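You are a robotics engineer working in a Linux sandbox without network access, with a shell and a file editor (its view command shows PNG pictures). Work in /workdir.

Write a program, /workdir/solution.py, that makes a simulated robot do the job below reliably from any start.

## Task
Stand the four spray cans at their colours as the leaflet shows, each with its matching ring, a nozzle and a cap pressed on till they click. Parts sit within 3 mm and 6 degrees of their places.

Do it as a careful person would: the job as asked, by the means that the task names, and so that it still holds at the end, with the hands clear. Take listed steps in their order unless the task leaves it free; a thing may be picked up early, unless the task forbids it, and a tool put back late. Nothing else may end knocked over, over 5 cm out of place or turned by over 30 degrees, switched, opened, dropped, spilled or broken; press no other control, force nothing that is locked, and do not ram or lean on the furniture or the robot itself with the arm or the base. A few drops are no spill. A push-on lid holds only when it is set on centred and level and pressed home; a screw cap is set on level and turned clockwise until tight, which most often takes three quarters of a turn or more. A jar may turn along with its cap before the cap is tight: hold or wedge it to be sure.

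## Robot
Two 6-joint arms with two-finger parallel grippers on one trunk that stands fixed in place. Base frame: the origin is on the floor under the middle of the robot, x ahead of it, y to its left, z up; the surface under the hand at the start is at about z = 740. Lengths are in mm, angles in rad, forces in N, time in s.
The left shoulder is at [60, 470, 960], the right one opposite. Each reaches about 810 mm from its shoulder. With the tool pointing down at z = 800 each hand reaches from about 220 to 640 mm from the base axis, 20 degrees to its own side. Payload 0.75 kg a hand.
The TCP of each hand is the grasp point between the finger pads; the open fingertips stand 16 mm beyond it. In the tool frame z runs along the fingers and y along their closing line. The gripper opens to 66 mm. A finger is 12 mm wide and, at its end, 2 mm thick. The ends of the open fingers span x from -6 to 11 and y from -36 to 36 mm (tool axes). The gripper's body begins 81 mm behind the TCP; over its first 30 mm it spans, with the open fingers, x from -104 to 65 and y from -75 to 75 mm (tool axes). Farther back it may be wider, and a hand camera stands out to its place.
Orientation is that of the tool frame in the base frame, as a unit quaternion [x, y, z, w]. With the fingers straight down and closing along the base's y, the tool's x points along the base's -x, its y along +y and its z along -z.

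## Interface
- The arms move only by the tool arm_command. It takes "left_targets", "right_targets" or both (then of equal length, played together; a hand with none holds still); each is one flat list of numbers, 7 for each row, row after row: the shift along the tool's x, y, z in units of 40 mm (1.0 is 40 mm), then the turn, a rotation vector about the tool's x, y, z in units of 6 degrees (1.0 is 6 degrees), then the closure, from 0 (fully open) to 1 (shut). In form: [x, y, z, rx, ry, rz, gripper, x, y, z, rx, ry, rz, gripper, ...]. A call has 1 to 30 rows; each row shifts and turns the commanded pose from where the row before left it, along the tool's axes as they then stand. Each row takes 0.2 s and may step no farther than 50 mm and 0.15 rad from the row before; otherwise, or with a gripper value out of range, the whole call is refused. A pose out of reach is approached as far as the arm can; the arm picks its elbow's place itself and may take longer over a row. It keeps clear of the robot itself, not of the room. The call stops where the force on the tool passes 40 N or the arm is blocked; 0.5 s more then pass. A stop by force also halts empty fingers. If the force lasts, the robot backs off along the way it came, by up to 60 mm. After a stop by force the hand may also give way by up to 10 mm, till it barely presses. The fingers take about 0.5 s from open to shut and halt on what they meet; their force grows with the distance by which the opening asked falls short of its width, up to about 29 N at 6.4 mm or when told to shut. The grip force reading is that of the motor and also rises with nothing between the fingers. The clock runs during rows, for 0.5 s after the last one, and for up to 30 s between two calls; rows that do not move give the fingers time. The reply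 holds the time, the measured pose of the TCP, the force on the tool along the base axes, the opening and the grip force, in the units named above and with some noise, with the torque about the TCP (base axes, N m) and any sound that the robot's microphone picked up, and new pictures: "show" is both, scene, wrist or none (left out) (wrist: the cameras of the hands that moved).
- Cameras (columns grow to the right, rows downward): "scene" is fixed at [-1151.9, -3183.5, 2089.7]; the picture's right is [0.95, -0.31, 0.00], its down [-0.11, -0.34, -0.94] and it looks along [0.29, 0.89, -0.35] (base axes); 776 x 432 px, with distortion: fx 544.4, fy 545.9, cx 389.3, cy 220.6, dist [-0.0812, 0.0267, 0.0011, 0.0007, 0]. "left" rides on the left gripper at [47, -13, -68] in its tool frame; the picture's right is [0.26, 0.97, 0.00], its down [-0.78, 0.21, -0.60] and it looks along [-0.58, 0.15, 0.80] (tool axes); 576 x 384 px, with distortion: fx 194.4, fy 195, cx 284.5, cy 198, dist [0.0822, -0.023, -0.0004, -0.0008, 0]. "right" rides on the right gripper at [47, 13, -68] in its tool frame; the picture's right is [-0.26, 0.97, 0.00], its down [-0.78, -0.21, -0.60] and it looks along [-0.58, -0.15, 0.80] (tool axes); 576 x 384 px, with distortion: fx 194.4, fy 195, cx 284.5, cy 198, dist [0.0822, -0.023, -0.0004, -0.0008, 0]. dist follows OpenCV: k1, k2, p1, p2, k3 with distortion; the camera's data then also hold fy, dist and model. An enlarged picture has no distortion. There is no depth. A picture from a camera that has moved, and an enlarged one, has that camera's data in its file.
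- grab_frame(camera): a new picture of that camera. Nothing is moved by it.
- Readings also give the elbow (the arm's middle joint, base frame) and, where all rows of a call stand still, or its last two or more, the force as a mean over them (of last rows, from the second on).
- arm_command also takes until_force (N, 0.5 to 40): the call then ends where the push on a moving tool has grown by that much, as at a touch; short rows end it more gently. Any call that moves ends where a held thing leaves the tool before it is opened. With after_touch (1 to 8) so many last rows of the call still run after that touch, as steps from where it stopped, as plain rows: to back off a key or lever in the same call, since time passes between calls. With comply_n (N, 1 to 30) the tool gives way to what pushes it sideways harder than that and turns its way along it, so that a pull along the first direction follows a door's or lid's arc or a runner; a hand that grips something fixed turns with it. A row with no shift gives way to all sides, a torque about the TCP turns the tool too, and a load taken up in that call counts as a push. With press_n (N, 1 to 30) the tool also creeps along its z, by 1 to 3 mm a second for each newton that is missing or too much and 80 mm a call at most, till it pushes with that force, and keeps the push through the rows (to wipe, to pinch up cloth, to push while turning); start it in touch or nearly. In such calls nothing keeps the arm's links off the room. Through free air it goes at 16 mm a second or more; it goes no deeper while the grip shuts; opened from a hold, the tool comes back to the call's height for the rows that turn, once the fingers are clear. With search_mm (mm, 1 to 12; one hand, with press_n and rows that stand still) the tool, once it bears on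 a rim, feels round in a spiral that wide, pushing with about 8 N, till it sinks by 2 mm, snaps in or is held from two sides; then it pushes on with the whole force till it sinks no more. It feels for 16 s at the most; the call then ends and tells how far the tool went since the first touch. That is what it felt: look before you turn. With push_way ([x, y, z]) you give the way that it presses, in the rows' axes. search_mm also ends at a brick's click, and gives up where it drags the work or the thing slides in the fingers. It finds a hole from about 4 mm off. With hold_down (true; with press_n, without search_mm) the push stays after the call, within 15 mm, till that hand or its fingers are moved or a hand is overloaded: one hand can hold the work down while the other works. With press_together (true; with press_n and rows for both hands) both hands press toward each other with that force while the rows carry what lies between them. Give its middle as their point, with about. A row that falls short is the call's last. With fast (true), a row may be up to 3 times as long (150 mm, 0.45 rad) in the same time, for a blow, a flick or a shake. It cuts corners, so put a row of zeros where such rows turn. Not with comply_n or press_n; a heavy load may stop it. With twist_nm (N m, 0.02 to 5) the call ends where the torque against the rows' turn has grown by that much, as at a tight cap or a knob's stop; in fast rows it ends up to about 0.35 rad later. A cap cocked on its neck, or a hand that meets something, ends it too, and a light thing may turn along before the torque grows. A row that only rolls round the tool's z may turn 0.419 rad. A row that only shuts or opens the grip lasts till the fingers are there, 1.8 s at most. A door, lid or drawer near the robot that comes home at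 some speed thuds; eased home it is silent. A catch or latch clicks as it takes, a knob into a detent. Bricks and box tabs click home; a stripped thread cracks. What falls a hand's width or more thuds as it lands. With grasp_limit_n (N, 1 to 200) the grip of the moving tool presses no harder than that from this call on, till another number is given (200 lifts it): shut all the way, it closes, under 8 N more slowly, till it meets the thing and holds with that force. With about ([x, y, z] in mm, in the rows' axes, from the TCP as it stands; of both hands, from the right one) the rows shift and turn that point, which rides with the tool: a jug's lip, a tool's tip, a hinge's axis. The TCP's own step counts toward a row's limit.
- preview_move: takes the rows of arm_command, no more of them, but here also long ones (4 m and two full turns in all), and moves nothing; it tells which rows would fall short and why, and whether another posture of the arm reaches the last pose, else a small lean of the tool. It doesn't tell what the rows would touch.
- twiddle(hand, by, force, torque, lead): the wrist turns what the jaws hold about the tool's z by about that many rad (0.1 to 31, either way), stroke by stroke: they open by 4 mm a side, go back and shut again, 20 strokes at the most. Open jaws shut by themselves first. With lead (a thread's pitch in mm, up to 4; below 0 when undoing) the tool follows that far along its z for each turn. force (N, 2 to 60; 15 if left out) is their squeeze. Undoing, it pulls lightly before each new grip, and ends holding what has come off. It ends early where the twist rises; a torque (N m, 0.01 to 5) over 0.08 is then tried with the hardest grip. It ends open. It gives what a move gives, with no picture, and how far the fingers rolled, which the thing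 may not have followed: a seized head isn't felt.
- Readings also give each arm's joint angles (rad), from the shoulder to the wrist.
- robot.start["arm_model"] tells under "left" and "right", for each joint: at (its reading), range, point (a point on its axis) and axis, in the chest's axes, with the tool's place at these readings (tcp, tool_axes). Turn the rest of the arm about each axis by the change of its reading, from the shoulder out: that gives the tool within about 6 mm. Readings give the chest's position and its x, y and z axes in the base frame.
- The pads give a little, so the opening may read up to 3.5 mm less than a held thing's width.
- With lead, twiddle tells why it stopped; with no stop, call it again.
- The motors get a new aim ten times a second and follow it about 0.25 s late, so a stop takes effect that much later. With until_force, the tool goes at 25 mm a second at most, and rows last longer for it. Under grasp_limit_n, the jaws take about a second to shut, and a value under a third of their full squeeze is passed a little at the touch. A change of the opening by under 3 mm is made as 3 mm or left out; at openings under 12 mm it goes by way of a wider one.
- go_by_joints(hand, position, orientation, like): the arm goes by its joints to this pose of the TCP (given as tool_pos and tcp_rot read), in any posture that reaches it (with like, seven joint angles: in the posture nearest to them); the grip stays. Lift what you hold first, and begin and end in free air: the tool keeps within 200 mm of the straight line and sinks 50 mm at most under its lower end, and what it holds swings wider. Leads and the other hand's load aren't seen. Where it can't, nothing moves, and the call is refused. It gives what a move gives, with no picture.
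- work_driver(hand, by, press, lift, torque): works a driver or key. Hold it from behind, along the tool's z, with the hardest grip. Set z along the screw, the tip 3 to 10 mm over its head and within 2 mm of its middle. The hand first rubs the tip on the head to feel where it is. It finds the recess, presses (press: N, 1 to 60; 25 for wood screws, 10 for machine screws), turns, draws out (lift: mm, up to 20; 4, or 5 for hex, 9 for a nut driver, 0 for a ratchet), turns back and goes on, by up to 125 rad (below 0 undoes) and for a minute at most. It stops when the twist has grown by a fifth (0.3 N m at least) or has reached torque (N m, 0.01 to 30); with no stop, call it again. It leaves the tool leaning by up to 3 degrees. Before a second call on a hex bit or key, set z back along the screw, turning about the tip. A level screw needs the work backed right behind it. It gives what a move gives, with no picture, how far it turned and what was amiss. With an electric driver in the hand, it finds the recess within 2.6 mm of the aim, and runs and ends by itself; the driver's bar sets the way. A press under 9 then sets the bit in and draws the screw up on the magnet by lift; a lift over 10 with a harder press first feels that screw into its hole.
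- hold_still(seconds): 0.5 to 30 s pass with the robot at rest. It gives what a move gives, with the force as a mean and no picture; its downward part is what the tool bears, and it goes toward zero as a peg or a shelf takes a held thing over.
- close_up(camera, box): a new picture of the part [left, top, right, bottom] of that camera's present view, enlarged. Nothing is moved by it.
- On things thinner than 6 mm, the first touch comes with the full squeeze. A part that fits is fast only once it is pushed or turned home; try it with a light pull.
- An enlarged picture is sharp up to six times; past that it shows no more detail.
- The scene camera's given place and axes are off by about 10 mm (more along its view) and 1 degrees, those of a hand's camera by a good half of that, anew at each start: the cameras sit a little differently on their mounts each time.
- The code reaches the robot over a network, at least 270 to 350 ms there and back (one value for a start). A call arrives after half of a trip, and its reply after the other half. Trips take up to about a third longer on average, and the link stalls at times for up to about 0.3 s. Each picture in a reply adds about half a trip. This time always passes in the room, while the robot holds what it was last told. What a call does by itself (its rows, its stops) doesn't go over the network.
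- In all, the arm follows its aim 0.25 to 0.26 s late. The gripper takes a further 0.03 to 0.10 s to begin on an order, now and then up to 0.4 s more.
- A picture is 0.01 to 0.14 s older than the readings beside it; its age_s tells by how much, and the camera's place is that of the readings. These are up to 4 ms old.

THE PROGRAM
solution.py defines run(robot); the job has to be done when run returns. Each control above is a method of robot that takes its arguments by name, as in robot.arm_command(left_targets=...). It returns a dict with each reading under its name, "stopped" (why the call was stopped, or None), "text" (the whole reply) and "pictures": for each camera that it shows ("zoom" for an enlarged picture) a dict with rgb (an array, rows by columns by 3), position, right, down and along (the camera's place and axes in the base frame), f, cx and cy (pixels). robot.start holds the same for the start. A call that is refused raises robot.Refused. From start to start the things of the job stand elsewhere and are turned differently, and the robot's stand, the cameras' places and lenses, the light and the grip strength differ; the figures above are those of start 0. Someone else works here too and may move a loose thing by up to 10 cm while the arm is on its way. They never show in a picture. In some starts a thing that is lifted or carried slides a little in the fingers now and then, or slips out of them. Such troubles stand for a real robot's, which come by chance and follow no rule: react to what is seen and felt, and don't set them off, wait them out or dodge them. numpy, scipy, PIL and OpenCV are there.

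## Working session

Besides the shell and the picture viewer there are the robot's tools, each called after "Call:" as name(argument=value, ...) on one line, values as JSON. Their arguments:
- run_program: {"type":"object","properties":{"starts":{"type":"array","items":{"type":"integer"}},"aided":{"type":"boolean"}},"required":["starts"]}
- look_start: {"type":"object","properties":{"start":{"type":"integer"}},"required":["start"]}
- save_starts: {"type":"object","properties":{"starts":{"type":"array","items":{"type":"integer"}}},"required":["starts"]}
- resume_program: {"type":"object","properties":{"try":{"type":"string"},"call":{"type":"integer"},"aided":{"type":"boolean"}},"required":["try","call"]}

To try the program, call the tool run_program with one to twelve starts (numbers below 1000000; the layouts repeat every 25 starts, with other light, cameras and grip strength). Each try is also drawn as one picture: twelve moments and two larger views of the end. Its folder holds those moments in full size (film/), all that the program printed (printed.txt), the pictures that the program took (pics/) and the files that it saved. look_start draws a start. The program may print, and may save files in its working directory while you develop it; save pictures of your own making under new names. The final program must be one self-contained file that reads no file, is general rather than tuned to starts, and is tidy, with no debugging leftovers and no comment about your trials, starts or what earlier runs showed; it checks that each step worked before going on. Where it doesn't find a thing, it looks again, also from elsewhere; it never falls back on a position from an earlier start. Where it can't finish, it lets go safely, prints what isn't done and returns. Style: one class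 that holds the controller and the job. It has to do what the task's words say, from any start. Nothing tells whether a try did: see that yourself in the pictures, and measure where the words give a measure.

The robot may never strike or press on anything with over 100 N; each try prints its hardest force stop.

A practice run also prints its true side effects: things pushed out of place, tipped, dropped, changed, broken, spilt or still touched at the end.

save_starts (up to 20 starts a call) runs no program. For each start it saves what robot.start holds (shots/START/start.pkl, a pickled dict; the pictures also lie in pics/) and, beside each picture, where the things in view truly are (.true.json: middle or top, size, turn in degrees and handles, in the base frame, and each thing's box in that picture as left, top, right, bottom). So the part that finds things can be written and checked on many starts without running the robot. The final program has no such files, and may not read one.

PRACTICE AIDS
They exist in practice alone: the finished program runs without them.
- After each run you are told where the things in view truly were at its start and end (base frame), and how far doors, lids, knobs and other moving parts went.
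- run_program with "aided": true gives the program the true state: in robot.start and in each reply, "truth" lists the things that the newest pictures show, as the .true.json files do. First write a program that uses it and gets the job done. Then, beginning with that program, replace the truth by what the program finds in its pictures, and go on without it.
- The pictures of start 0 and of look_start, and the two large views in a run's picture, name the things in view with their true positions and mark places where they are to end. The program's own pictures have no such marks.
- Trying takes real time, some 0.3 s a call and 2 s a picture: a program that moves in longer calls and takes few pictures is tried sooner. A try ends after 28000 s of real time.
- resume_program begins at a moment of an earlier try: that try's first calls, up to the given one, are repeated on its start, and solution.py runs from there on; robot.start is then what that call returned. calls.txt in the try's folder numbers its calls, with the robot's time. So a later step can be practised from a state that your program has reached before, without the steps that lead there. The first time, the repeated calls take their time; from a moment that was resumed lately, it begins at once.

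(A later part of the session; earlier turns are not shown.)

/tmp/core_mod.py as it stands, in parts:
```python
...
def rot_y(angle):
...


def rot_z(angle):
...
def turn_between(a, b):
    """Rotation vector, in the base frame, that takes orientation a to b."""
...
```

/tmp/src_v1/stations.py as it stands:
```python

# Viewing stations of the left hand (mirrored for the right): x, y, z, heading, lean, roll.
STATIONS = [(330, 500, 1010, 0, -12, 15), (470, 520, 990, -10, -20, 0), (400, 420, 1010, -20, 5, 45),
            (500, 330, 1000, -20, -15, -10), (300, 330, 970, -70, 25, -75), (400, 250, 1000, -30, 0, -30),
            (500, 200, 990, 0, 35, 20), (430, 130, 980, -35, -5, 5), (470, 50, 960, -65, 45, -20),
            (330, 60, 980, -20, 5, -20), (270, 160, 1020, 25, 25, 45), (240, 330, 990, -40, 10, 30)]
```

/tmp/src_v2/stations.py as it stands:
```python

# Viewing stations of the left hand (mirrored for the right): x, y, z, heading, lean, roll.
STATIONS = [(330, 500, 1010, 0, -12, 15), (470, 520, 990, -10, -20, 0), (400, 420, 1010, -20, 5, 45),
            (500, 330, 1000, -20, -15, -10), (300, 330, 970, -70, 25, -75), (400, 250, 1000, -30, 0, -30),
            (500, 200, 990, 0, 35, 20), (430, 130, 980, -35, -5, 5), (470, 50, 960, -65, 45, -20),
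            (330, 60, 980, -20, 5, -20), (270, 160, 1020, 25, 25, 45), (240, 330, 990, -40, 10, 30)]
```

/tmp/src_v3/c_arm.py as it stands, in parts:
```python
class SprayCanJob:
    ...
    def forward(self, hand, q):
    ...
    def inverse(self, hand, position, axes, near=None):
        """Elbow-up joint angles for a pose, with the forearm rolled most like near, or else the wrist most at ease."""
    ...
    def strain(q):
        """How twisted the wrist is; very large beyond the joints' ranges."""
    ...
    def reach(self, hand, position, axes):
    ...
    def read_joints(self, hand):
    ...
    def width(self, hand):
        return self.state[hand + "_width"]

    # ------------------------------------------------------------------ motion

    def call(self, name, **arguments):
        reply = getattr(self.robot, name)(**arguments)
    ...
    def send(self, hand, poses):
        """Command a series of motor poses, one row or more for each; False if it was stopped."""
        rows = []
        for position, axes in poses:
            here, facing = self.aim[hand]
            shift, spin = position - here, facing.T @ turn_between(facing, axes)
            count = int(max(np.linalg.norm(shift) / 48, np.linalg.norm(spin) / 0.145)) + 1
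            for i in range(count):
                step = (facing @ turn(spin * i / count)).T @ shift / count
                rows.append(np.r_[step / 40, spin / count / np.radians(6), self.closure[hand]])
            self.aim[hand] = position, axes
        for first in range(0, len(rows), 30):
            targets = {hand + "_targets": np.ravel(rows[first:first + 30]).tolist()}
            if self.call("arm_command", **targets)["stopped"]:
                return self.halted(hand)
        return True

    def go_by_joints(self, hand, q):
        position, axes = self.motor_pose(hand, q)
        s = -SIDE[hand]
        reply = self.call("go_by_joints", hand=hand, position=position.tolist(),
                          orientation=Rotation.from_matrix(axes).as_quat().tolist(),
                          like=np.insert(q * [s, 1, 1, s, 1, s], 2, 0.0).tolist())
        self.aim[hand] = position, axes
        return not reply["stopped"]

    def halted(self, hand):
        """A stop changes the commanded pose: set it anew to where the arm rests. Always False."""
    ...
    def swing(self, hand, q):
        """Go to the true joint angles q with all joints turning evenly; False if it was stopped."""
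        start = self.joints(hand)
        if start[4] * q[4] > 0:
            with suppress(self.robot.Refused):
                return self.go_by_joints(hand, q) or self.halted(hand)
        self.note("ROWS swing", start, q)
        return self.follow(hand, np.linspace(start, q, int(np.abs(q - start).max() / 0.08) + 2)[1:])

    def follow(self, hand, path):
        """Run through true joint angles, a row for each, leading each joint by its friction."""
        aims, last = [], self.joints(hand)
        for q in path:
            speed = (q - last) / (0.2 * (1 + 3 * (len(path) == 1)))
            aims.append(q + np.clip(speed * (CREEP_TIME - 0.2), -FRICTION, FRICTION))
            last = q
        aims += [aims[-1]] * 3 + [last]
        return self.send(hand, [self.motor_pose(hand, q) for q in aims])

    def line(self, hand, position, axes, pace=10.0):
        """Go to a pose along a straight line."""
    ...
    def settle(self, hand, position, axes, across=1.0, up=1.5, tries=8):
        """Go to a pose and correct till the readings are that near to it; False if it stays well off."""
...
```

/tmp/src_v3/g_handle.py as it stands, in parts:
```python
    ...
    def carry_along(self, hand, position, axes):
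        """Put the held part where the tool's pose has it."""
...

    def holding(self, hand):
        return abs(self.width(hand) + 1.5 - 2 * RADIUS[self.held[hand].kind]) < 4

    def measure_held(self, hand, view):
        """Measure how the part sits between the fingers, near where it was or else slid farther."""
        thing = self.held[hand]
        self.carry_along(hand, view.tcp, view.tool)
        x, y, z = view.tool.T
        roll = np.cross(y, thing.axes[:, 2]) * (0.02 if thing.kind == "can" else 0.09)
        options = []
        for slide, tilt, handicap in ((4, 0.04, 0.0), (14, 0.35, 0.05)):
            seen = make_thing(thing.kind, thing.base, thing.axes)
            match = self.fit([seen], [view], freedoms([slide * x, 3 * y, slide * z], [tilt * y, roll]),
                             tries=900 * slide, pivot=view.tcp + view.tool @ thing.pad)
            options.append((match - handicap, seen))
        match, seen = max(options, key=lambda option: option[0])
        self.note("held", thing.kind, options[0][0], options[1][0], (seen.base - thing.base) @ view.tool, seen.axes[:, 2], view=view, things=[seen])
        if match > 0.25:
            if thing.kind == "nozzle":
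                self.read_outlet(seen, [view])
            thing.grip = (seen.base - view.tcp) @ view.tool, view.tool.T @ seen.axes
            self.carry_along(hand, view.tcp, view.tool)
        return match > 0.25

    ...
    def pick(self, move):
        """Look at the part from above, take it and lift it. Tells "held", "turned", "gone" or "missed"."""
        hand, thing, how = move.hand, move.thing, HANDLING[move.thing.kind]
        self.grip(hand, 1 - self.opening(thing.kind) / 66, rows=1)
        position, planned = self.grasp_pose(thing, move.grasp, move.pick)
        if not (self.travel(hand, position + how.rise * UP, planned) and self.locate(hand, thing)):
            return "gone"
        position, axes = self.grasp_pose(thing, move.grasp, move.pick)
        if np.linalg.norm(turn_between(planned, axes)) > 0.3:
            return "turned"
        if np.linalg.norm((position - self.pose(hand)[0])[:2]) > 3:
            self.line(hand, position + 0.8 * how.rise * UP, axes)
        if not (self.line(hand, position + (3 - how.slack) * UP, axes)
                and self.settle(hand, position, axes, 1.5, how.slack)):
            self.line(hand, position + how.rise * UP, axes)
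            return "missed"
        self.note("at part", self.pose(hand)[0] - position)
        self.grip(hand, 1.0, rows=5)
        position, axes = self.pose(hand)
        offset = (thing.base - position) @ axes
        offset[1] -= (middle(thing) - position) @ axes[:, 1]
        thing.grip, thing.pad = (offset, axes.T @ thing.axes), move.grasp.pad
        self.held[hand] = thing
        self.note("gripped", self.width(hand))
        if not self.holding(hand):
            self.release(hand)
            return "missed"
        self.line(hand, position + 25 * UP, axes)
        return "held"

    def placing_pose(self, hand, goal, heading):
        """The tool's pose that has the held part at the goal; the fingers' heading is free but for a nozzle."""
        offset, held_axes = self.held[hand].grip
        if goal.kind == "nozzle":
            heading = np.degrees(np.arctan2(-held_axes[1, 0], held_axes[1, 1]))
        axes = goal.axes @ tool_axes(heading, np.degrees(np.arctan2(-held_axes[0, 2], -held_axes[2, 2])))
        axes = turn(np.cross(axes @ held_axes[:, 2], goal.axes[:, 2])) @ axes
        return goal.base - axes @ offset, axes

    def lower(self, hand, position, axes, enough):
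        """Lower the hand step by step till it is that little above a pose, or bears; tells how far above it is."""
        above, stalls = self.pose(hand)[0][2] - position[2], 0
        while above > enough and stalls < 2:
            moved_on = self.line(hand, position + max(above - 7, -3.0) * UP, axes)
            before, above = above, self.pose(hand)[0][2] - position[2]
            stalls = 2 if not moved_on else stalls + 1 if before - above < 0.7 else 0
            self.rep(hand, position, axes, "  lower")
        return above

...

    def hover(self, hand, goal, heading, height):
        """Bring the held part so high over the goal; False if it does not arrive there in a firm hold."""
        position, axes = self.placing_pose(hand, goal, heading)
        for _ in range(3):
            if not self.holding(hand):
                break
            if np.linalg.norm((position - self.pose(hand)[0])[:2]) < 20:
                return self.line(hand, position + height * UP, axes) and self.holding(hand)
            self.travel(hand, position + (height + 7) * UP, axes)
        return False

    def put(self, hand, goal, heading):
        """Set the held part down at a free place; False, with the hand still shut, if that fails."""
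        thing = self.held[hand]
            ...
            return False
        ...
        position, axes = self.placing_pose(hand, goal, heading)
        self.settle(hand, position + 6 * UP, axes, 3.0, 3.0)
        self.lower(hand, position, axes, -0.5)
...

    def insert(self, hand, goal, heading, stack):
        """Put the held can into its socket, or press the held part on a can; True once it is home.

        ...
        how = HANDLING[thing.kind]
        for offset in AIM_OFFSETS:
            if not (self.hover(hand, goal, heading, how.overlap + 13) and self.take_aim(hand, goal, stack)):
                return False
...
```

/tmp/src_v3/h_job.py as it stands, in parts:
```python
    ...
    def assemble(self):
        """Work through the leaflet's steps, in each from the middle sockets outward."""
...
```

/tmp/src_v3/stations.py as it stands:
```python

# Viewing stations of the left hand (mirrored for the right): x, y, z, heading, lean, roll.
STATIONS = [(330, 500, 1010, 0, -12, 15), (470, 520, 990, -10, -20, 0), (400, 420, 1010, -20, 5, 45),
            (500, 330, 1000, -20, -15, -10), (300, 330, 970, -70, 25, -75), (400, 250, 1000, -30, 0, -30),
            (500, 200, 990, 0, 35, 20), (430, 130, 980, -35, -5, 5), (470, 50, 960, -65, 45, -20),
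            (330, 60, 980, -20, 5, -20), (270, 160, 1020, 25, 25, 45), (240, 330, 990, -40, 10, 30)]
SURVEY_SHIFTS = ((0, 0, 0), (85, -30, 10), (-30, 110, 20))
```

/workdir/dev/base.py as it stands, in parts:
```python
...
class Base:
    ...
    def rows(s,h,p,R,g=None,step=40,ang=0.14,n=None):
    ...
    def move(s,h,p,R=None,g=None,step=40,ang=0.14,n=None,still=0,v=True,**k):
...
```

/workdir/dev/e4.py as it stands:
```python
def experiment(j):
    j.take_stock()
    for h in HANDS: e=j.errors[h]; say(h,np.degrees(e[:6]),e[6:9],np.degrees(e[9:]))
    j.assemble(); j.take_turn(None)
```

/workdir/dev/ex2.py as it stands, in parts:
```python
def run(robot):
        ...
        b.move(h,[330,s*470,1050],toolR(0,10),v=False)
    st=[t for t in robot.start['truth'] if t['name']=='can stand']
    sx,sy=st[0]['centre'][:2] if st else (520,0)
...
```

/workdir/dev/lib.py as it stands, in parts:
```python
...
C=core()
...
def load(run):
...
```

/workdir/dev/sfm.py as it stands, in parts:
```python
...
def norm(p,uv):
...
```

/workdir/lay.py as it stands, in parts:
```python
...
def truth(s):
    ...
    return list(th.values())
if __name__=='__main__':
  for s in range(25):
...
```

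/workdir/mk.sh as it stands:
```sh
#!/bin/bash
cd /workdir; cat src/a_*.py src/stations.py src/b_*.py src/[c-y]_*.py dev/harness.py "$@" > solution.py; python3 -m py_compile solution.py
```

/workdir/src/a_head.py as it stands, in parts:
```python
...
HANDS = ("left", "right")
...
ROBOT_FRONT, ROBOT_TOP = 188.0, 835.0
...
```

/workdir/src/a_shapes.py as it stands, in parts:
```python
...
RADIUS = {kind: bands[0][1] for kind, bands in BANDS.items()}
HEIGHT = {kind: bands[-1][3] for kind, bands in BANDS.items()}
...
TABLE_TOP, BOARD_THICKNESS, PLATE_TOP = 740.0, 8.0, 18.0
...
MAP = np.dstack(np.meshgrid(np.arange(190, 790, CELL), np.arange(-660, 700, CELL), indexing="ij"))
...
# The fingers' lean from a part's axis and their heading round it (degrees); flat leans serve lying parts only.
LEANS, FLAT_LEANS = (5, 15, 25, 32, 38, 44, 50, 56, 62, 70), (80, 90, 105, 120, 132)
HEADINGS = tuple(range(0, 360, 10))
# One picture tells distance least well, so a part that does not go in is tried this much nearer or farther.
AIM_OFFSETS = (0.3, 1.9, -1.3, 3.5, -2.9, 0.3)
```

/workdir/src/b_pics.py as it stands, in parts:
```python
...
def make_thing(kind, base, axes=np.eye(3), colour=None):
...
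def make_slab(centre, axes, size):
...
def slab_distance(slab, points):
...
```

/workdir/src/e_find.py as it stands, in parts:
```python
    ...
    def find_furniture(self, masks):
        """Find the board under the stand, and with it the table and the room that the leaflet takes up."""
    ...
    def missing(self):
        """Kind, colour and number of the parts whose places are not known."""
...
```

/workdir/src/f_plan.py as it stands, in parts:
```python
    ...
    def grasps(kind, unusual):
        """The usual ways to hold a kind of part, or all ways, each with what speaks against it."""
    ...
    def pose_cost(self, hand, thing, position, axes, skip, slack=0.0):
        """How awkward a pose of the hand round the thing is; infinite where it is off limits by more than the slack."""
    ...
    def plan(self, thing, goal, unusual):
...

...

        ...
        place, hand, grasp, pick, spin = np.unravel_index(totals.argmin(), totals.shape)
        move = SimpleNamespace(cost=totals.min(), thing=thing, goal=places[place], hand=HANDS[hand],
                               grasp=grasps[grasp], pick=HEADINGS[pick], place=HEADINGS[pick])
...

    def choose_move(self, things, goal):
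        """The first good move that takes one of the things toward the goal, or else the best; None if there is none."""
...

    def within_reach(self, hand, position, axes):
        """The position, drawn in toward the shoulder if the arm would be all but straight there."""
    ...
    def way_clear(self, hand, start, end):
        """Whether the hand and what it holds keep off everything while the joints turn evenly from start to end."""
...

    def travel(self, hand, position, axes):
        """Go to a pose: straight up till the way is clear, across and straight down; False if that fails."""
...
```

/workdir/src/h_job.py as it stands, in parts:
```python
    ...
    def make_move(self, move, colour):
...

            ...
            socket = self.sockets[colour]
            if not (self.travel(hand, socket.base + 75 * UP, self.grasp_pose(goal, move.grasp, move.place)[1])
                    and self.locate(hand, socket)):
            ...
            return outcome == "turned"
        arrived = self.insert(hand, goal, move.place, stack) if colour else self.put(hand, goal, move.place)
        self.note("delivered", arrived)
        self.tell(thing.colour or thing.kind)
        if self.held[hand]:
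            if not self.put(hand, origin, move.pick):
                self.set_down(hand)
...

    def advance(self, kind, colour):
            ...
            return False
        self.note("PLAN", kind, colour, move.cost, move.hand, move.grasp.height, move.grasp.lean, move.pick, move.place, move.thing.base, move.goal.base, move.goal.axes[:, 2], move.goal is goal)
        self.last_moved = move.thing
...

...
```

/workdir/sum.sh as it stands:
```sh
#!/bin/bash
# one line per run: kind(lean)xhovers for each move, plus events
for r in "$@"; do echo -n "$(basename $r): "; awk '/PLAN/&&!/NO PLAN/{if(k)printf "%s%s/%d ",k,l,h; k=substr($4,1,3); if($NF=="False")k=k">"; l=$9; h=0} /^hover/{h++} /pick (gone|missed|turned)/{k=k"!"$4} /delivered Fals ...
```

```bash
cd /workdir; cat > ed.py <<'E'
def sub(f,a,b):
    s=open(f).read(); assert s.count(a)==1,(f,a,s.count(a)); open(f,'w').write(s.replace(a,b))
def cut(f,a,b,new):
    s=open(f).read(); assert s.count(a)==1,(f,a,s.count(a)); i=s.index(a); k=s.index(b,i) if b else len(s); open(f,'w').write(s[:i]+new+s[k:])
E
python3 - <<'E'
from ed import *
sub('src/a_shapes.py','HEADINGS = tuple(range(0, 360, 10))','''HEADINGS = np.arange(0, 360, 10)
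TURNED = (HEADINGS[:, None] + HEADINGS) % 360 // 10
# A part is carried low and slowly (mm a row), by way of a place to one side if need be, to just before the stand.
CARRY_PACE, PORCHES = 14.0, (95, 125, 155)
DETOURS = sorted(np.mgrid[-160:161:40, -160:161:40].reshape(2, -1).T, key=np.linalg.norm)''')
sub('src/a_shapes.py','(80, 90, 105, 120, 132)','(80, 90, 105, 120, 132, 140)')
cut('src/f_plan.py','        move = SimpleNamespace(cost=totals.min()','    def choose_move','''        end = make_thing(thing.kind, places[place].base, places[place].axes @ rot_z(np.radians(HEADINGS[spin])))
        return SimpleNamespace(cost=totals.min(), thing=thing, goal=end, last=place == 0, hand=HANDS[hand],
                               grasp=grasps[grasp], heading=HEADINGS[pick])

''')
cut('src/f_plan.py','    def travel(',None,'''    def ways(self, hand, start, end):
        """Series of postures from start to end: the direct one, then for a loaded hand some by way of a third."""
        yield [start, end]
        if self.held[hand] and self.way_clear(hand, start, start) and self.way_clear(hand, end, end):
            half = (start + end) / 2
            centre = (self.forward(hand, start)[0] + self.forward(hand, end)[0]) / 2
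            axes = self.forward(hand, half)[1]
            for shift in DETOURS:
                position = centre + np.r_[shift, 0]
                via = self.inverse(hand, position, axes, half)
                if (position[0] > ROBOT_FRONT + 70 and 230 < self.reach(hand, position, axes) < 580
                        and self.strain(via) < 100 and np.abs(via - half).max() < 0.6 and self.way_clear(hand, via, via)):
                    yield [start, via, end]

    def travel(self, hand, position, axes, descend=True):
        """Go to a pose: straight up till a way is clear, across and straight down; False if that fails."""
        ends = [self.pose(hand), (position, axes)]
        up, down = [self.joints(hand)], [self.inverse(hand, position, axes)]
        clear = None
        for height in np.arange(min(ends[0][0][2], position[2]), 1080, 12):
            for column, (end, facing) in zip((up, down), ends):
                if height > end[2] + 3:
                    above = self.within_reach(hand, np.r_[end[:2], height], facing)
                    column.append(self.inverse(hand, above, facing, column[-1]))
            clear = next((way for way in self.ways(hand, up[-1], down[-1])
                          if not self.slabs or all(self.way_clear(hand, *leg) for leg in zip(way, way[1:]))), None)
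            if clear:
                break
        legs = [(self.follow, up[1:])] + [(self.swing, q) for q in (clear or [up[-1], down[-1]])[1:]]
        legs += [(self.follow, down[-2::-1])] * descend
        return all(go(hand, way) for go, way in legs if len(way))
''')
cut('src/c_arm.py','        for first in range(0, len(rows), 30):','    def go_by_joints','''        loaded = self.holding(hand)
        most = 8 if loaded else 30
        for first in range(0, len(rows), most):
            reply = self.call("arm_command", **{hand + "_targets": np.ravel(rows[first:first + most]).tolist()})
            if reply["stopped"] or "out of reach" in reply["text"] or loaded and not self.holding(hand):
                return self.halted(hand)
        return True

''')
sub('src/c_arm.py','one row or more for each; False if it was stopped.','one row or more for each; False if it stops, falls short or loses its load.')
cut('src/c_arm.py','        if start[4] * q[4] > 0:','    def follow','''        steps = np.abs(q - start).max() / 0.08
        if self.held[hand]:
            steps = max(steps, np.linalg.norm(self.forward(hand, q)[0] - self.forward(hand, start)[0]) / CARRY_PACE)
        elif start[4] * q[4] > 0:
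            with suppress(self.robot.Refused):
                return self.go_by_joints(hand, q) or self.halted(hand)
        if start[4] * q[4] <= 0: self.note("ROWS swing", start, q)
        return self.follow(hand, np.linspace(start, q, int(steps) + 2)[1:])

''')
sub('src/c_arm.py','''        return self.state[hand + "_width"]
''','''        return self.state[hand + "_width"]

    def holding(self, hand):
        return bool(self.held[hand]) and abs(self.width(hand) + 1.5 - 2 * RADIUS[self.held[hand].kind]) < 4
''')
cut('src/g_handle.py','    def holding(','    def measure_held','')
s=open('src/g_handle.py').read().replace('move.pick','move.heading'); open('src/g_handle.py','w').write(s)
cut('src/g_handle.py','    def placing_pose','    def lower','''    def placing_pose(self, hand, goal):
        """The tool's pose that has the held part at the goal."""
        offset, held_axes = self.held[hand].grip
        axes = goal.axes @ held_axes.T
        return goal.base - axes @ offset, axes

    def can_place(self, hand, goal, slack):
        return np.isfinite(self.pose_cost(hand, goal, *self.placing_pose(hand, goal), [self.held[hand]], slack))

''')
cut('src/g_handle.py','    def hover','        self.settle(hand, position + 6 * UP','''    def hover(self, hand, goal, height):
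        """Bring the held part so high over the goal, turned if the hand needs that; False if it does not get there."""
        for spin in sorted(HEADINGS - 180, key=abs)[:1 if goal.kind == "nozzle" else None]:
            turned = make_thing(goal.kind, goal.base, goal.axes @ rot_z(np.radians(spin)))
            if self.can_place(hand, turned, 6.0):
                goal.axes = turned.axes
                break
        else:
            return False
        position, axes = self.placing_pose(hand, goal)
        for _ in range(3):
            if not self.holding(hand):
                break
            here, facing = self.pose(hand)
            if np.linalg.norm((position - here)[:2]) < 20 and np.linalg.norm(turn_between(facing, axes)) < 0.4:
                return self.line(hand, position + height * UP, axes)
            self.travel(hand, position + (height + 7) * UP, axes)
        return False

    def approach(self, hand, goal):
        """Carry the held part low over the board to just before the stand, where the hand has room for that."""
        for distance in PORCHES:
            place = np.r_[(goal.base + distance * self.to_tags)[:2], self.table + BOARD_THICKNESS + 22]
            porch = make_thing(goal.kind, place, goal.axes)
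            if np.linalg.norm((self.pose(hand)[0] - goal.base)[:2]) < distance + 30:
                break
            if self.can_place(hand, porch, 0.0):
                self.travel(hand, *self.placing_pose(hand, porch), descend=False)
                break

    def put(self, hand, goal):
        """Set the held part down at a free place; False, with the hand still shut, if that fails."""
        thing = self.held[hand]
        if not self.hover(hand, goal, 14):
            return False
        self.take_aim(hand, goal, [])
        position, axes = self.placing_pose(hand, goal)
''')
sub('src/g_handle.py','def insert(self, hand, goal, heading, stack)','def insert(self, hand, goal, stack)')
sub('src/g_handle.py','''        for offset in AIM_OFFSETS:
            if not (self.hover(hand, goal, heading, how.overlap + 13)''','''        self.approach(hand, goal)
        if not (self.holding(hand) and (stack or self.take_aim(hand, goal, []))):
            return False
        for offset in AIM_OFFSETS:
            if not (self.hover(hand, goal, how.overlap + 13)''')
sub('src/g_handle.py','self.placing_pose(hand, goal, heading)\n            position +=','self.placing_pose(hand, goal)\n            position +=')
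s=open('src/h_job.py').read()
s=s.replace('self.insert(hand, goal, move.place, stack) if colour else self.put(hand, goal, move.place)','self.insert(hand, goal, stack) if colour else self.put(hand, goal)').replace('self.put(hand, origin, move.pick)','self.put(hand, origin)')
s=s.replace('move.pick, move.place,','move.heading, 0,').replace('move.pick','move.heading').replace('move.place','move.heading').replace('move.goal is goal','move.last')
open('src/h_job.py','w').write(s)
E
cat > dev/kinsim.py <<'E'
from lib import *
from lay import truth
from types import SimpleNamespace as NS
import time,re
UP=C.UP
class K(C.SprayCanJob):
    def __init__(s,start):
        st=pickle.load(open(f'/workdir/shots/{start}/start.pkl','rb')); super().__init__(NS(start=st,Refused=ValueError))
        s.q={h:s.read_joints(h) for h in C.HANDS}; s.w={h:66. for h in C.HANDS}; s.trace=[]; s.log=[]
        T=truth(start); S=[t for t in T if t['name']=='can stand'][0]
        R=C.rot_z(np.radians((S['yaw']+180)%180-90)); c=np.array(S['centre'])
        s.to_tags=-R[:,0]
        s.sockets={col:C.make_thing('socket',np.r_[c[:2],758]+R@[12,120-80*i,0],colour=col) for i,col in enumerate(C.COLOURS)}
        s.slabs['plate']=C.make_slab(np.r_[c[:2],748],R,[96,330,20])
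        m=np.zeros(C.MAP.shape[:2]); bc=c[:2]-R[:2,0]*70
        if start in (2,11): bc=np.array([420,50. if start==2 else -50.])
        m[(np.abs(C.MAP-bc)<[160,390]).all(2)]=1; s.find_furniture({'wood':m})
        rnd=np.random.default_rng(start)
        seen=set()
        for t in T:
            k=t['name'].split()[-1]
            if k in C.HANDLING:
                A=C.rot_z(np.radians(t['yaw']-90))
                if t['tilt']>45: A=C.rot_z(np.radians(t['yaw']+90))@C.rot_y(np.pi/2)
                s.things.append(C.make_thing(k,np.array(t['centre'])-A[:,2]*C.HEIGHT[k]/2,A,t['name'].split()[0] if k in('can','ring') else None))
        # fill in parts hidden in the start pictures
        for k,col,n in s.missing():
            for _ in range(n):
                for _ in range(999):
                    p=np.r_[bc+[-112 if k=='nozzle' else rnd.uniform(-110,110),rnd.uniform(-150,150) if k!='cap' else rnd.uniform(-370,-200)],748]
                    if min(np.linalg.norm((t.base-p)[:2]) for t in s.things)>(32 if k=='nozzle' else 65) and C.slab_distance(s.slabs['plate'],p)>40: break
                s.things.append(C.make_thing(k,p,C.rot_z(rnd.uniform(0,6.3)),col))
    def pose(s,h): return s.forward(h,s.q[h])
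    def joints(s,h): return s.q[h]
    def width(s,h): return s.w[h]
    def visit(s,h,q):
        s.q[h]=np.array(q)
        if s.strain(q)>100: s.bad+=1
        if s.held[h]: s.carry_along(h,*s.pose(h)); s.trace.append(s.held[h].base.copy())
    bad=0
    def go_by_joints(s,h,q): s.visit(h,q); return True
    def follow(s,h,path):
        for q in path: s.visit(h,q)
        return True
    def send(s,h,p): return True
    def grip(s,h,c,rows=4):
        s.closure[h]=c; s.w[h]=66*(1-c) if c<1 else 2*C.RADIUS[s.last_moved.kind]-1.5; return True
    def locate(s,h,t): return True
    def take_aim(s,*a): return True
    def press(s,*a): s.clicks+=1
    def take_stock(s,lost=None): s.log.append('STOCK')
    def test_offset(s,*a): return 0
    def rep(s,*a): pass
    def tell(s,*a): pass
    def note(s,*a,**k):
        if a[0]=='PLAN': s.trace=[]; s.cur=a
        if a[0]=='NO PLAN': s.log.append('NOPLAN-'+a[1])
        if a[0]=='ROWS swing': s.log.append('~')
        if a[0]=='delivered':
            P=np.array(s.trace); ds=np.linalg.norm(np.diff(P,axis=0),axis=1); h=P[1:,2]-748
            s.stats.append((s.cur[1],ds.sum(),(ds*(h>60)).sum(),h.max()))
            s.log.append('%s%s%d(%d)%s%s'%(s.cur[1][:3],'' if s.cur[-1] else '>',s.cur[6],s.cur[3],'^%d'%h.max() if s.cur[1]=='can' else '','' if a[1] else 'FAIL'))
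    stats=[]
if __name__=='__main__':
    for st in map(int,sys.argv[1:]):
        t=time.time(); j=K(st); j.assemble(); print(st,' '.join(j.log),'bad',j.bad,'%ds'%(time.time()-t),flush=True)
    for k in C.HANDLING:
        S=np.array([x[1:] for x in K.stats if x[0]==k]); print(k,len(S),'len, high len, max h',S.mean(0))
E
cd dev; (python3 kinsim.py 0 1 2 3 > /tmp/k1.txt 2>&1 &) ; sleep 2; python3 kinsim.py 6 10 14 15; sleep 20; cat /tmp/k1.txt
```

```text
Traceback (most recent call last):
  File "/workdir/dev/kinsim.py", line 66, in <module>
    t=time.time(); j=K(st); j.assemble(); print(st,' '.join(j.log),'bad',j.bad,'%ds'%(time.time()-t),flush=True)
                     ~^^^^
  File "/workdir/dev/kinsim.py", line 10, in __init__
    T=truth(start); S=[t for t in T if t['name']=='can stand'][0]
  File "/workdir/lay.py", line 5, in truth
    for t in json.load(open(f'shots/{s}/pics/000_{c}.true.json'))['things']:
                       ~~~~^^^^^^^^^^^^^^^^^^^^^^^^^^^^^^^^^^^^^
FileNotFoundError: [Errno 2] No such file or directory: 'shots/0/pics/000_scene.true.json'Traceback (most recent call last):
  File "/workdir/dev/kinsim.py", line 66, in <module>
    t=time.time(); j=K(st); j.assemble(); print(st,' '.join(j.log),'bad',j.bad,'%ds'%(time.time()-t),flush=True)
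                     ~^^^^
  File "/workdir/dev/kinsim.py", line 10, in __init__
    T=truth(start); S=[t for t in T if t['name']=='can stand'][0]
  File "/workdir/lay.py", line 5, in truth
    for t in json.load(open(f'shots/{s}/pics/000_{c}.true.json'))['things']:
                       ~~~~^^^^^^^^^^^^^^^^^^^^^^^^^^^^^^^^^^^^^
FileNotFoundError: [Errno 2] No such file or directory: 'shots/6/pics/000_scene.true.json'
```

```bash
cd /workdir; sed -i "s#f'shots/#f'/workdir/shots/#" lay.py; cd dev; (python3 kinsim.py 0 1 2 3 > /tmp/k1.txt 2>&1 &) ; sleep 2; python3 kinsim.py 6 10 14 15; sleep 20; cat /tmp/k1.txt
```

```text
Traceback (most recent call last):
  File "/workdir/dev/kinsim.py", line 66, in <module>
    t=time.time(); j=K(st); j.assemble(); print(st,' '.join(j.log),'bad',j.bad,'%ds'%(time.time()-t),flush=True)
                            ~~~~~~~~~~^^
  File "/tmp/core_mod.py", line 1333, in assemble
    if len(self.stack(colour)) != step or not self.advance(kind, colour):
                                              ~~~~~~~~~~~~^^^^^^^^^^^^^^
  File "/tmp/core_mod.py", line 1323, in advance
    if not self.make_move(move, colour if move.last else None):
           ~~~~~~~~~~~~~~^^^^^^^^^^^^^^^^^^^^^^^^^^^^^^^^^^^^^
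  File "/tmp/core_mod.py", line 1298, in make_move
    arrived = self.insert(hand, goal, stack) if colour else self.put(hand, goal)
              ~~~~~~~~~~~^^^^^^^^^^^^^^^^^^^
  File "/tmp/core_mod.py", line 1215, in insert
    position += offset * unit(axes @ (thing.pad - self.mount[hand][0]) * [1, 1, 0]) + self.test_offset(stack)
                                                  ~~~~~~~~~~^^^^^^
KeyError: 'left'Traceback (most recent call last):
  File "/workdir/dev/kinsim.py", line 66, in <module>
    t=time.time(); j=K(st); j.assemble(); print(st,' '.join(j.log),'bad',j.bad,'%ds'%(time.time()-t),flush=True)
                            ~~~~~~~~~~^^
  File "/tmp/core_mod.py", line 1333, in assemble
    if len(self.stack(colour)) != step or not self.advance(kind, colour):
                                              ~~~~~~~~~~~~^^^^^^^^^^^^^^
  File "/tmp/core_mod.py", line 1323, in advance
    if not self.make_move(move, colour if move.last else None):
           ~~~~~~~~~~~~~~^^^^^^^^^^^^^^^^^^^^^^^^^^^^^^^^^^^^^
  File "/tmp/core_mod.py", line 1298, in make_move
    arrived = self.insert(hand, goal, stack) if colour else self.put(hand, goal)
              ~~~~~~~~~~~^^^^^^^^^^^^^^^^^^^
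  File "/tmp/core_mod.py", line 1215, in insert
    position += offset * unit(axes @ (thing.pad - self.mount[hand][0]) * [1, 1, 0]) + self.test_offset(stack)
                                                  ~~~~~~~~~~^^^^^^
KeyError: 'left'
```

```bash
cd /workdir/dev; sed -i "s/s.trace=\[\]; s.log=\[\]/s.trace=[]; s.log=[]; s.mount={h:(np.array([47.,-13*C.SIDE[h],-68]),None) for h in C.HANDS}/" kinsim.py; cat > ks.sh <<'E'
#!/bin/bash
# ks.sh "starts A" "starts B"
cd /workdir/dev; python3 kinsim.py $1 > /tmp/k1.txt 2>&1 & sleep 3; python3 kinsim.py $2 > /tmp/k2.txt 2>&1; wait; cat /tmp/k1.txt /tmp/k2.txt
E
chmod +x ks.sh; ./ks.sh "0 1 2 3" "6 10 14 15"
```

```text
0 can50(4)^158 can32(2)^52 can>25(4)^25 can32(0)^52 can>5(3)^24 can32(0)^52 rin44(8) rin38(8) rin32(7) rin25(6) noz44(10) noz38(9) noz32(9) noz25(8) cap44(4) cap>25(8) cap38(3) cap32(3) cap25(3) bad 0 88s
1 can25(4)^58 can>32(5)^36 can25(0)^52 can25(0)^58 can15(0)^52 rin32(7) rin32(7) rin15(7) rin15(5) noz25(11) noz25(8) noz25(8) noz5(6) cap38(4) cap25(2) cap>5(6) cap25(2) cap>5(5) cap15(1) bad 0 79s
2 can38(2)^58 can>56(7)^142 can32(0)^52 can56(3)^126 can15(0)^52 rin44(9) rin32(7) rin25(7) rin15(5) noz44(12) noz25(10) noz25(9) noz15(7) cap44(4) cap32(3) cap>5(6) cap25(2) cap>5(6) cap15(1) bad 0 84s
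3 ~ ~ ~ ~ can70(6)^138 can44(2)^59 can>38(11)^24 ~ ~ can62(5)^126 can>5(8)^24 can62(5)^52 rin44(13) rin44(10) rin38(8) rin32(7) ~ ~ noz50(12) noz>5(18) noz44(9) noz44(10) noz32(9) ~ ~ cap50(8) cap>32(9) cap44(4) ~ ~ cap44(4) cap32(3) bad 0 89s
can 22 len, high len, max h [507.07 131.02  67.45]
ring 16 len, high len, max h [461.29 340.88 166.95]
nozzle 17 len, high len, max h [537.72 354.68 152.97]
cap 22 len, high len, max h [562.38 351.84 134.34]
6 can25(0)^52 can>15(3)^39 can15(0)^52 can50(2)^127 can5(0)^52 rin25(6) rin25(6) rin15(6) rin5(5) noz25(8) noz44(10) noz15(7) noz5(7) cap32(3) cap15(2) cap44(5) cap>5(5) cap5(1) bad 0 72s
10 ~ ~ can70(6)^199 can44(3)^52 can>32(9)^33 can50(4)^52 can>25(8)^30 can50(4)^52 ~ ~ rin50(12) rin44(9) rin38(8) rin32(7) noz>15(21) noz50(12) noz44(10) noz44(10) noz32(9) cap50(8) cap>5(8) cap44(4) cap44(4) cap32(3) bad 0 96s
14 can50(7)^52 can>56(10)^175 can44(3)^52 can38(2)^58 can32(1)^52 rin44(12) rin44(12) rin38(8) rin25(7) noz>15(20) noz50(11) noz50(11) noz44(10) noz32(9) cap>15(10) cap50(5) cap44(4) cap>5(7) cap44(3) cap>5(6) cap32(2) bad 0 90s
15 can25(0)^52 can25(6)^52 can5(0)^52 can>5(4)^24 can38(1)^52 rin15(6) rin15(7) rin15(5) rin15(5) noz44(11) noz15(10) noz5(8) noz5(8) cap38(3) cap25(3) cap50(7) cap5(1) bad 0 61s
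can 21 len, high len, max h [502.03 115.38  65.22]
ring 16 len, high len, max h [485.73 362.59 166.4 ]
nozzle 18 len, high len, max h [467.74 342.06 145.84]
cap 21 len, high len, max h [543.09 352.34 135.76]
```

```bash
cd /workdir; ./mk.sh dev/e4.py
```

```text
(no output)
```

Call:
run_program(starts=[6,14,15,3], aided=true)

```text
start 6: the program ran to its end; ended at 1509 s after 789 calls; force stops 0; side effects: none; picture: runs/021_start6/film.png
truly, at the start (base frame, mm): can stand middle [440.0, 50.0, 764.0], turned -90.0 degrees; red spray can middle [304.0, 248.0, 813.0], turned 104.0 degrees; yellow spray can middle [449.0, 540.0, 766.0], turned -1.0 degrees; green spray can middle [453.0, 262.0, 813.0], turned -172.0 degrees; blue spray can middle [349.0, 428.0, 813.0], turned -150.0 degrees; red colour ring middle [335.0, 9.0, 754.0], turned -90.0 degrees; black safety cap middle [293.0, -225.0, 763.0], turned 23.0 degrees; yellow colour ring middle [335.0, 175.0, 754.0], turned -90.0 degrees; black safety cap middle [405.0, -271.0, 763.0], turned -136.0 degrees; green colour ring middle [324.0, -67.0, 754.0], turned -36.0 degrees; black safety cap middle [433.0, -169.0, 763.0], turned 110.0 degrees; blue colour ring middle [335.0, 92.0, 754.0], turned -90.0 degrees; black safety cap middle [440.0, -356.0, 759.0], turned -21.0 degrees; custom can board middle [370.0, 50.0, 744.0], turned -90.0 degrees; custom can leaflet middle [664.0, 70.0, 873.0], turned -89.0 degrees
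truly, at the end (base frame, mm): can stand middle [440.0, 49.0, 764.0], turned -90.0 degrees; red spray can middle [450.0, 170.0, 823.0], turned 93.0 degrees; yellow spray can middle [450.0, 89.0, 823.0], turned -117.0 degrees; green spray can middle [451.0, 10.0, 823.0], turned 137.0 degrees; blue spray can middle [449.0, -71.0, 823.0], turned -180.0 degrees; red colour ring middle [450.0, 170.0, 870.0], turned -71.0 degrees; white nozzle middle [450.0, 170.0, 890.0], turned 5.0 degrees; yellow colour ring middle [450.0, 89.0, 870.0], turned -119.0 degrees; black safety cap middle [450.0, 170.0, 890.0], turned 131.0 degrees
stacks {'red': 4, 'yellow': 4, 'green': 4, 'blue': 4} cpu 151

start 14: the program ran to its end; ended at 1770 s after 914 calls; force stops 0; side effects: none; picture: runs/021_start14/film.png
truly, at the start (base frame, mm): can stand middle [588.0, 57.0, 764.0], turned -89.0 degrees; red spray can middle [473.0, 266.0, 813.0], turned 61.0 degrees; yellow spray can middle [613.0, 410.0, 813.0], turned -4.0 degrees; green spray can middle [570.0, 294.0, 813.0], turned -60.0 degrees; blue spray can middle [477.0, 543.0, 766.0], turned 2.0 degrees; red colour ring middle [483.0, 14.0, 754.0], turned -89.0 degrees; white nozzle middle [404.0, 143.0, 755.0], turned -89.0 degrees; black safety cap middle [477.0, -197.0, 763.0], turned -4.0 degrees; yellow colour ring middle [480.0, 180.0, 754.0], turned -89.0 degrees; white nozzle middle [405.0, 83.0, 755.0], turned -89.0 degrees; black safety cap middle [564.0, -277.0, 763.0], turned 97.0 degrees; green colour ring middle [456.0, -100.0, 754.0], turned -144.0 degrees; white nozzle middle [411.0, 32.0, 755.0], turned 56.0 degrees; black safety cap middle [628.0, -207.0, 763.0], turned -160.0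 degrees; blue colour ring middle [482.0, 97.0, 754.0], turned -89.0 degrees; white nozzle middle [408.0, -37.0, 755.0], turned -89.0 degrees
truly, at the end (base frame, mm): can stand middle [587.0, 57.0, 764.0], turned -89.0 degrees; red spray can middle [594.0, 177.0, 823.0], turned 79.0 degrees; yellow spray can middle [596.0, 96.0, 823.0], turned -66.0 degrees; green spray can middle [597.0, 17.0, 823.0], turned -39.0 degrees; blue spray can middle [599.0, -63.0, 823.0], turned 90.0 degrees; red colour ring middle [594.0, 177.0, 870.0], turned -68.0 degrees; white nozzle middle [594.0, 177.0, 890.0], turned -88.0 degrees; yellow colour ring middle [596.0, 96.0, 870.0], turned -142.0 degrees; black safety cap middle [596.0, 96.0, 890.0], turned 96.0 degrees; black safety cap middle [594.0, 177.0, 890.0], turned 31.0 degrees
stacks {'red': 4, 'yellow': 4, 'green': 4, 'blue': 4} cpu 256

start 15: the program ran to its end; ended at 1385 s after 724 calls; force stops 0; side effects: none; picture: runs/021_start15/film.png
truly, at the start (base frame, mm): can stand middle [440.0, 0.0, 764.0], turned -90.0 degrees; red spray can middle [299.0, 243.0, 813.0], turned 93.0 degrees; yellow spray can middle [474.0, 352.0, 813.0], turned -136.0 degrees; green spray can middle [500.0, 272.0, 813.0], turned 75.0 degrees; blue spray can middle [358.0, 367.0, 813.0], turned -78.0 degrees; red colour ring middle [335.0, -41.0, 754.0], turned -90.0 degrees; white nozzle middle [258.0, 90.0, 755.0], turned -90.0 degrees; black safety cap middle [386.0, -262.0, 763.0], turned 12.0 degrees; yellow colour ring middle [335.0, 125.0, 754.0], turned -90.0 degrees; white nozzle middle [258.0, 30.0, 755.0], turned -90.0 degrees; black safety cap middle [398.0, -406.0, 759.0], turned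 -122.0 degrees; green colour ring middle [299.0, -172.0, 754.0], turned 117.0 degrees; white nozzle middle [258.0, -3.0, 755.0], turned 105.0 degrees; black safety cap middle [502.0, -213.0, 763.0], turned 152.0 degrees; blue colour ring middle [335.0, 42.0, 754.0], turned -90.0 degrees; white nozzle middle [258.0, -90.0, 755.0], turned -90.0 degrees
truly, at the end (base frame, mm): can stand middle [441.0, -1.0, 764.0], turned -90.0 degrees; red spray can middle [450.0, 119.0, 823.0], turned 73.0 degrees; yellow spray can middle [451.0, 39.0, 823.0], turned -136.0 degrees; green spray can middle [451.0, -40.0, 823.0], turned 54.0 degrees; blue spray can middle [450.0, -121.0, 823.0], turned -89.0 degrees; red colour ring middle [450.0, 119.0, 870.0], turned -70.0 degrees; black safety cap middle [450.0, -121.0, 890.0], turned -21.0 degrees; green colour ring middle [451.0, -40.0, 870.0], turned 65.0 degrees; black safety cap middle [451.0, 39.0, 890.0], turned 123.0 degrees; blue colour ring middle [450.0, -121.0, 870.0], turned -110.0 degrees
stacks {'red': 4, 'yellow': 4, 'green': 4, 'blue': 4} cpu 115

start 3: the program ran to its end; ended at 1395 s after 701 calls; force stops 0; side effects: none; picture: runs/021_start3/film.png
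truly, at the start (base frame, mm): can stand middle [587.0, -47.0, 764.0], turned -89.0 degrees; red spray can middle [445.0, 204.0, 813.0], turned -112.0 degrees; yellow spray can middle [584.0, 432.0, 766.0], turned -176.0 degrees; green spray can middle [659.0, 194.0, 813.0], turned 167.0 degrees; blue spray can middle [480.0, 324.0, 813.0], turned -43.0 degrees; red colour ring middle [482.0, -90.0, 754.0], turned -89.0 degrees; white nozzle middle [413.0, 39.0, 755.0], turned 78.0 degrees; black safety cap middle [493.0, -296.0, 763.0], turned 56.0 degrees; yellow colour ring middle [451.0, 115.0, 754.0], turned -111.0 degrees; white nozzle middle [429.0, -43.0, 755.0], turned -94.0 degrees; black safety cap middle [528.0, -429.0, 763.0], turned -25.0 degrees; green colour ring middle [496.0, -208.0, 754.0], turned -94.0 degrees; white nozzle middle [405.0, -79.0, 755.0], turned -89.0 degrees; black safety cap middle [679.0, -308.0, 763.0], turned -140.0 degrees; blue colour ring middle [481.0, -7.0, 754.0], turned -89.0 degrees; white nozzle middle [406.0, -139.0, 755.0], turned -89.0 degrees
truly, at the end (base frame, mm): can stand middle [587.0, -47.0, 764.0], turned -89.0 degrees; red spray can middle [595.0, 73.0, 823.0], turned 168.0 degrees; yellow spray can middle [597.0, -7.0, 823.0], turned 3.0 degrees; green spray can middle [596.0, -88.0, 823.0], turned 167.0 degrees; blue spray can middle [598.0, -167.0, 823.0], turned -92.0 degrees; red colour ring middle [595.0, 73.0, 870.0], turned -80.0 degrees; black safety cap middle [597.0, -7.0, 890.0], turned 78.0 degrees; yellow colour ring middle [597.0, -7.0, 870.0], turned -123.0 degrees; black safety cap middle [598.0, -167.0, 890.0], turned 45.0 degrees; green colour ring middle [596.0, -88.0, 870.0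], turned -34.0 degrees; black safety cap middle [595.0, 73.0, 890.0], turned -131.0 degrees; blue colour ring middle [598.0, -167.0, 870.0], turned -108.0 degrees; white nozzle middle [598.0, -167.0, 890.0], turned -91.0 degrees; black safety cap middle [596.0, -88.0, 890.0], turned 134.0 degrees
stacks {'red': 4, 'yellow': 4, 'green': 4, 'blue': 4} cpu 140
```

```bash
cd /workdir; ./sum.sh runs/021_*; for r in runs/021_*; do echo == $r; grep -E "STOPPED|thud|NOT HOLD" $r/log.txt | cut -c1-170 | head -8; grep -E "truth white nozzle.* 89[0-9]" $r/log.txt | sort | uniq | cut -c1-80 | head -8; done
```

```text
021_start14: can50/1 can>!STOP!FAIL56/0 can>!STOP!FAIL56/0 can>56/0 can44/1 can38/3 can32/1 rin44/1 rin50/1 rin38/1 rin25/1 noz>15/0 noz50/1 noz44/1 noz44/1 noz32/1 cap50/2 cap44/1 cap>5/0 cap44/1 cap>5/0 cap32/1
021_start15: can25/1 can25/1 can5/2 can>32/0 can5/3 rin15/1 rin15/1 rin15/1 rin15/1 noz!turned32/0 noz!turned44/0 noz38/1 noz15/1 noz!turned5/0 noz5/1 noz!turned5/0 noz!reach!reach5/3 cap38/1 cap25/1 cap50/1 cap5/1
021_start3: can62/1 can44/1 can>44/0 can38/1 can>5/0 can38/1 rin44/1 rin44/1 rin38/1 rin32/1 noz50/1 noz>5/0 noz44/1 noz44/1 noz32/1 cap~~50/1 cap>32/0 cap44/1 cap44/1 cap32/1
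021_start6: can25/1 can>25/0 can15/1 can50/1 can5/1 rin25/1 rin25/1 rin15/1 rin5/1 noz38/1 noz!gone25/0 noz!turned15/0 noz32/1 noz!turned15/0 noz15/1 noz!turned5/0 noz!reach!reach5/3 cap32/1 cap15/1 cap~~44/1 cap>5/0 cap5/1
== runs/021_start14
   ! STOPPED 114 arm_command stopped in row 5 (left hand): the held thing left the tool; the commanded pose is now the measured one
   ! NOT HOLDING 114 left 0.0 [474.3  557.51 838.76]
   ! NOT HOLDING 115 left 0.0 [474.2  557.51 838.85]
   ! STOPPED 191 arm_command stopped in row 3 (left hand): the held thing left the tool; the commanded pose is now the measured one
   ! NOT HOLDING 191 left 0.0 [438.15 554.48 823.85]
   ! NOT HOLDING 192 left 0.0 [438.35 554.48 823.85]
   truth white nozzle [594.0, 177.0, 890.0] tilt 1 yaw -88.0
   truth white nozzle [596.0, 97.0, 890.0] tilt 0 yaw -88.0
== runs/021_start15
   truth white nozzle [451.0, -120.0, 890.0] tilt 0 yaw 33.0
   truth white nozzle [451.0, -40.0, 890.0] tilt 0 yaw -89.0
   truth white nozzle [451.0, 120.0, 890.0] tilt 0 yaw -103.0
   truth white nozzle [451.0, 39.0, 890.0] tilt 1 yaw 17.0
== runs/021_start3
   truth white nozzle [596.0, 73.0, 890.0] tilt 1 yaw -90.0
   truth white nozzle [597.0, -7.0, 890.0] tilt 0 yaw -88.0
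   truth white nozzle [597.0, -87.0, 890.0] tilt 0 yaw -89.0
   truth white nozzle [598.0, -167.0, 890.0] tilt 0 yaw -91.0
== runs/021_start6
   truth white nozzle [449.0, -70.0, 890.0] tilt 0 yaw -101.0
   truth white nozzle [450.0, 170.0, 890.0] tilt 0 yaw 5.0
   truth white nozzle [450.0, 89.0, 890.0] tilt 1 yaw -87.0
   truth white nozzle [450.0, 9.0, 890.0] tilt 0 yaw -80.0
```

```bash
cd /workdir; grep -n -E "PLAN nozzle|outlet|locate nozzle|held nozzle|found\? nozzle" runs/021_start6/log.txt | cut -c1-170 | tail -42
```

```text
11:[64 t79] found? nozzle None [272.  96.] 0.59 [272.51  96.3  745.81] [0. 0. 1.] 
12:[64 t79] found? nozzle None [258. 132.] 0.59 [257.26 133.32 745.42] [0. 0. 1.] 
13:[64 t79] outlet 0.06 174 26 
14:[64 t79] found? nozzle None [256. -50.] 0.56 [256.98 -46.79 745.74] [0. 0. 1.] 
15:[64 t79] outlet 0.07 170 27 
16:[64 t79] found? nozzle None [258.  12.] 0.54 [256.85  13.31 745.56] [0. 0. 1.] 
17:[64 t79] outlet 0.08 172 20 
200:[377 t723] PLAN nozzle green 11.87 left 9 38 70 0 [256.85  13.31 745.56] [449.98   3.33 879.65] [0. 0. 1.] True 
201:[382 t736] locate nozzle 0.66 [ 0.37 -1.5   0.07] [0. 0. 1.] v64
205:[394 t761] held nozzle 0.8 0.75 [-1.64  1.63 -1.99] [0.01 0.01 1.  ] v65
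220:[409 t786] PLAN nozzle blue 10.9 right 9 25 310 0 [256.98 -46.79 745.74] [448.69 -76.1  879.62] [0. 0. 1.] True 
221:[414 t798] locate nozzle 0.1 [ 2.5  -9.75  4.93] [0. 0. 1.] v67
224:[478 t877] found? nozzle None [272.  96.] 0.6 [272.42  96.27 745.91] [0. 0. 1.] 
225:[478 t877] found? nozzle None [258. 134.] 0.57 [257.33 133.87 744.83] [0. 0. 1.] 
226:[478 t877] found? nozzle None [ 244. -140.] 0.53 [ 244.67 -136.86  748.26] [0. 0. 1.] 
233:[478 t877] PLAN nozzle blue 6.27 right 9 15 200 0 [ 244.67 -136.86  748.26] [448.31 -76.75 879.44] [0. 0. 1.] True 
234:[481 t908] locate nozzle 0.83 [ 1.01 -1.37 -3.93] [0. 0. 1.] v98
236:[481 t908] PLAN nozzle blue 10.74 right 9 32 300 0 [ 245.67 -138.23  744.33] [448.31 -76.75 879.44] [0. 0. 1.] True 
237:[484 t916] locate nozzle 0.76 [-1.17 -0.2   0.4 ] [0. 0. 1.] v99
241:[499 t945] held nozzle 0.73 0.67 [1.57 0.8  0.08] [0.03 0.01 1.  ] v100
255:[514 t970] PLAN nozzle yellow 7.08 left 9 15 170 0 [272.42  96.27 745.91] [449.45  83.25 879.44] [0. 0. 1.] True 
256:[519 t979] locate nozzle 0.69 [ 0.11 -1.16  1.09] [0. 0. 1.] v102
257:[519 t979] outlet 0.24 45 39 
259:[519 t979] PLAN nozzle yellow 6.27 left 9 15 160 0 [272.53  95.11 747.  ] [449.45  83.25 879.44] [0. 0. 1.] True 
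260:[522 t982] locate nozzle 0.6 [ 0.17  0.34 -0.62] [0. 0. 1.] v103
261:[522 t982] outlet 0.26 0 36 
265:[540 t1021] held nozzle 0.48 0.58 [ 2.6   1.61 -2.4 ] [ 0.06 -0.02  1.  ] v104
266:[540 t1021] outlet 0.28 345 37 
280:[554 t1044] PLAN nozzle red 6.41 left 9 5 200 0 [257.33 133.87 744.83] [450.02 163.25 879.44] [0. 0. 1.] True 
281:[559 t1054] locate nozzle 0.64 [ 0.48 -1.52  1.74] [0. 0. 1.] v106
283:[559 t1054] PLAN nozzle red 7.1 left 9 5 300 0 [257.81 132.34 746.57] [450.02 163.25 879.44] [0. 0. 1.] True 
284:[564 t1062] locate nozzle 0.78 [-1.   -0.41  0.45] [0. 0. 1.] v107
288:[581 t1106] held nozzle 0.72 0.58 [-0.07  1.74  0.14] [ 0.02 -0.01  1.  ] v108
289:[581 t1106] outlet 0.03 226 3 
295:[599 t1138] held nozzle 0.7 0.4 [ 0.16 -0.12 -0.69] [0.01 0.01 1.  ] v110
296:[599 t1138] outlet 0.03 359 8 
308:[613 t1160] held nozzle 0.7 0.32 [ 0.3  -0.11 -0.22] [-0.   -0.03  1.  ] v112
```

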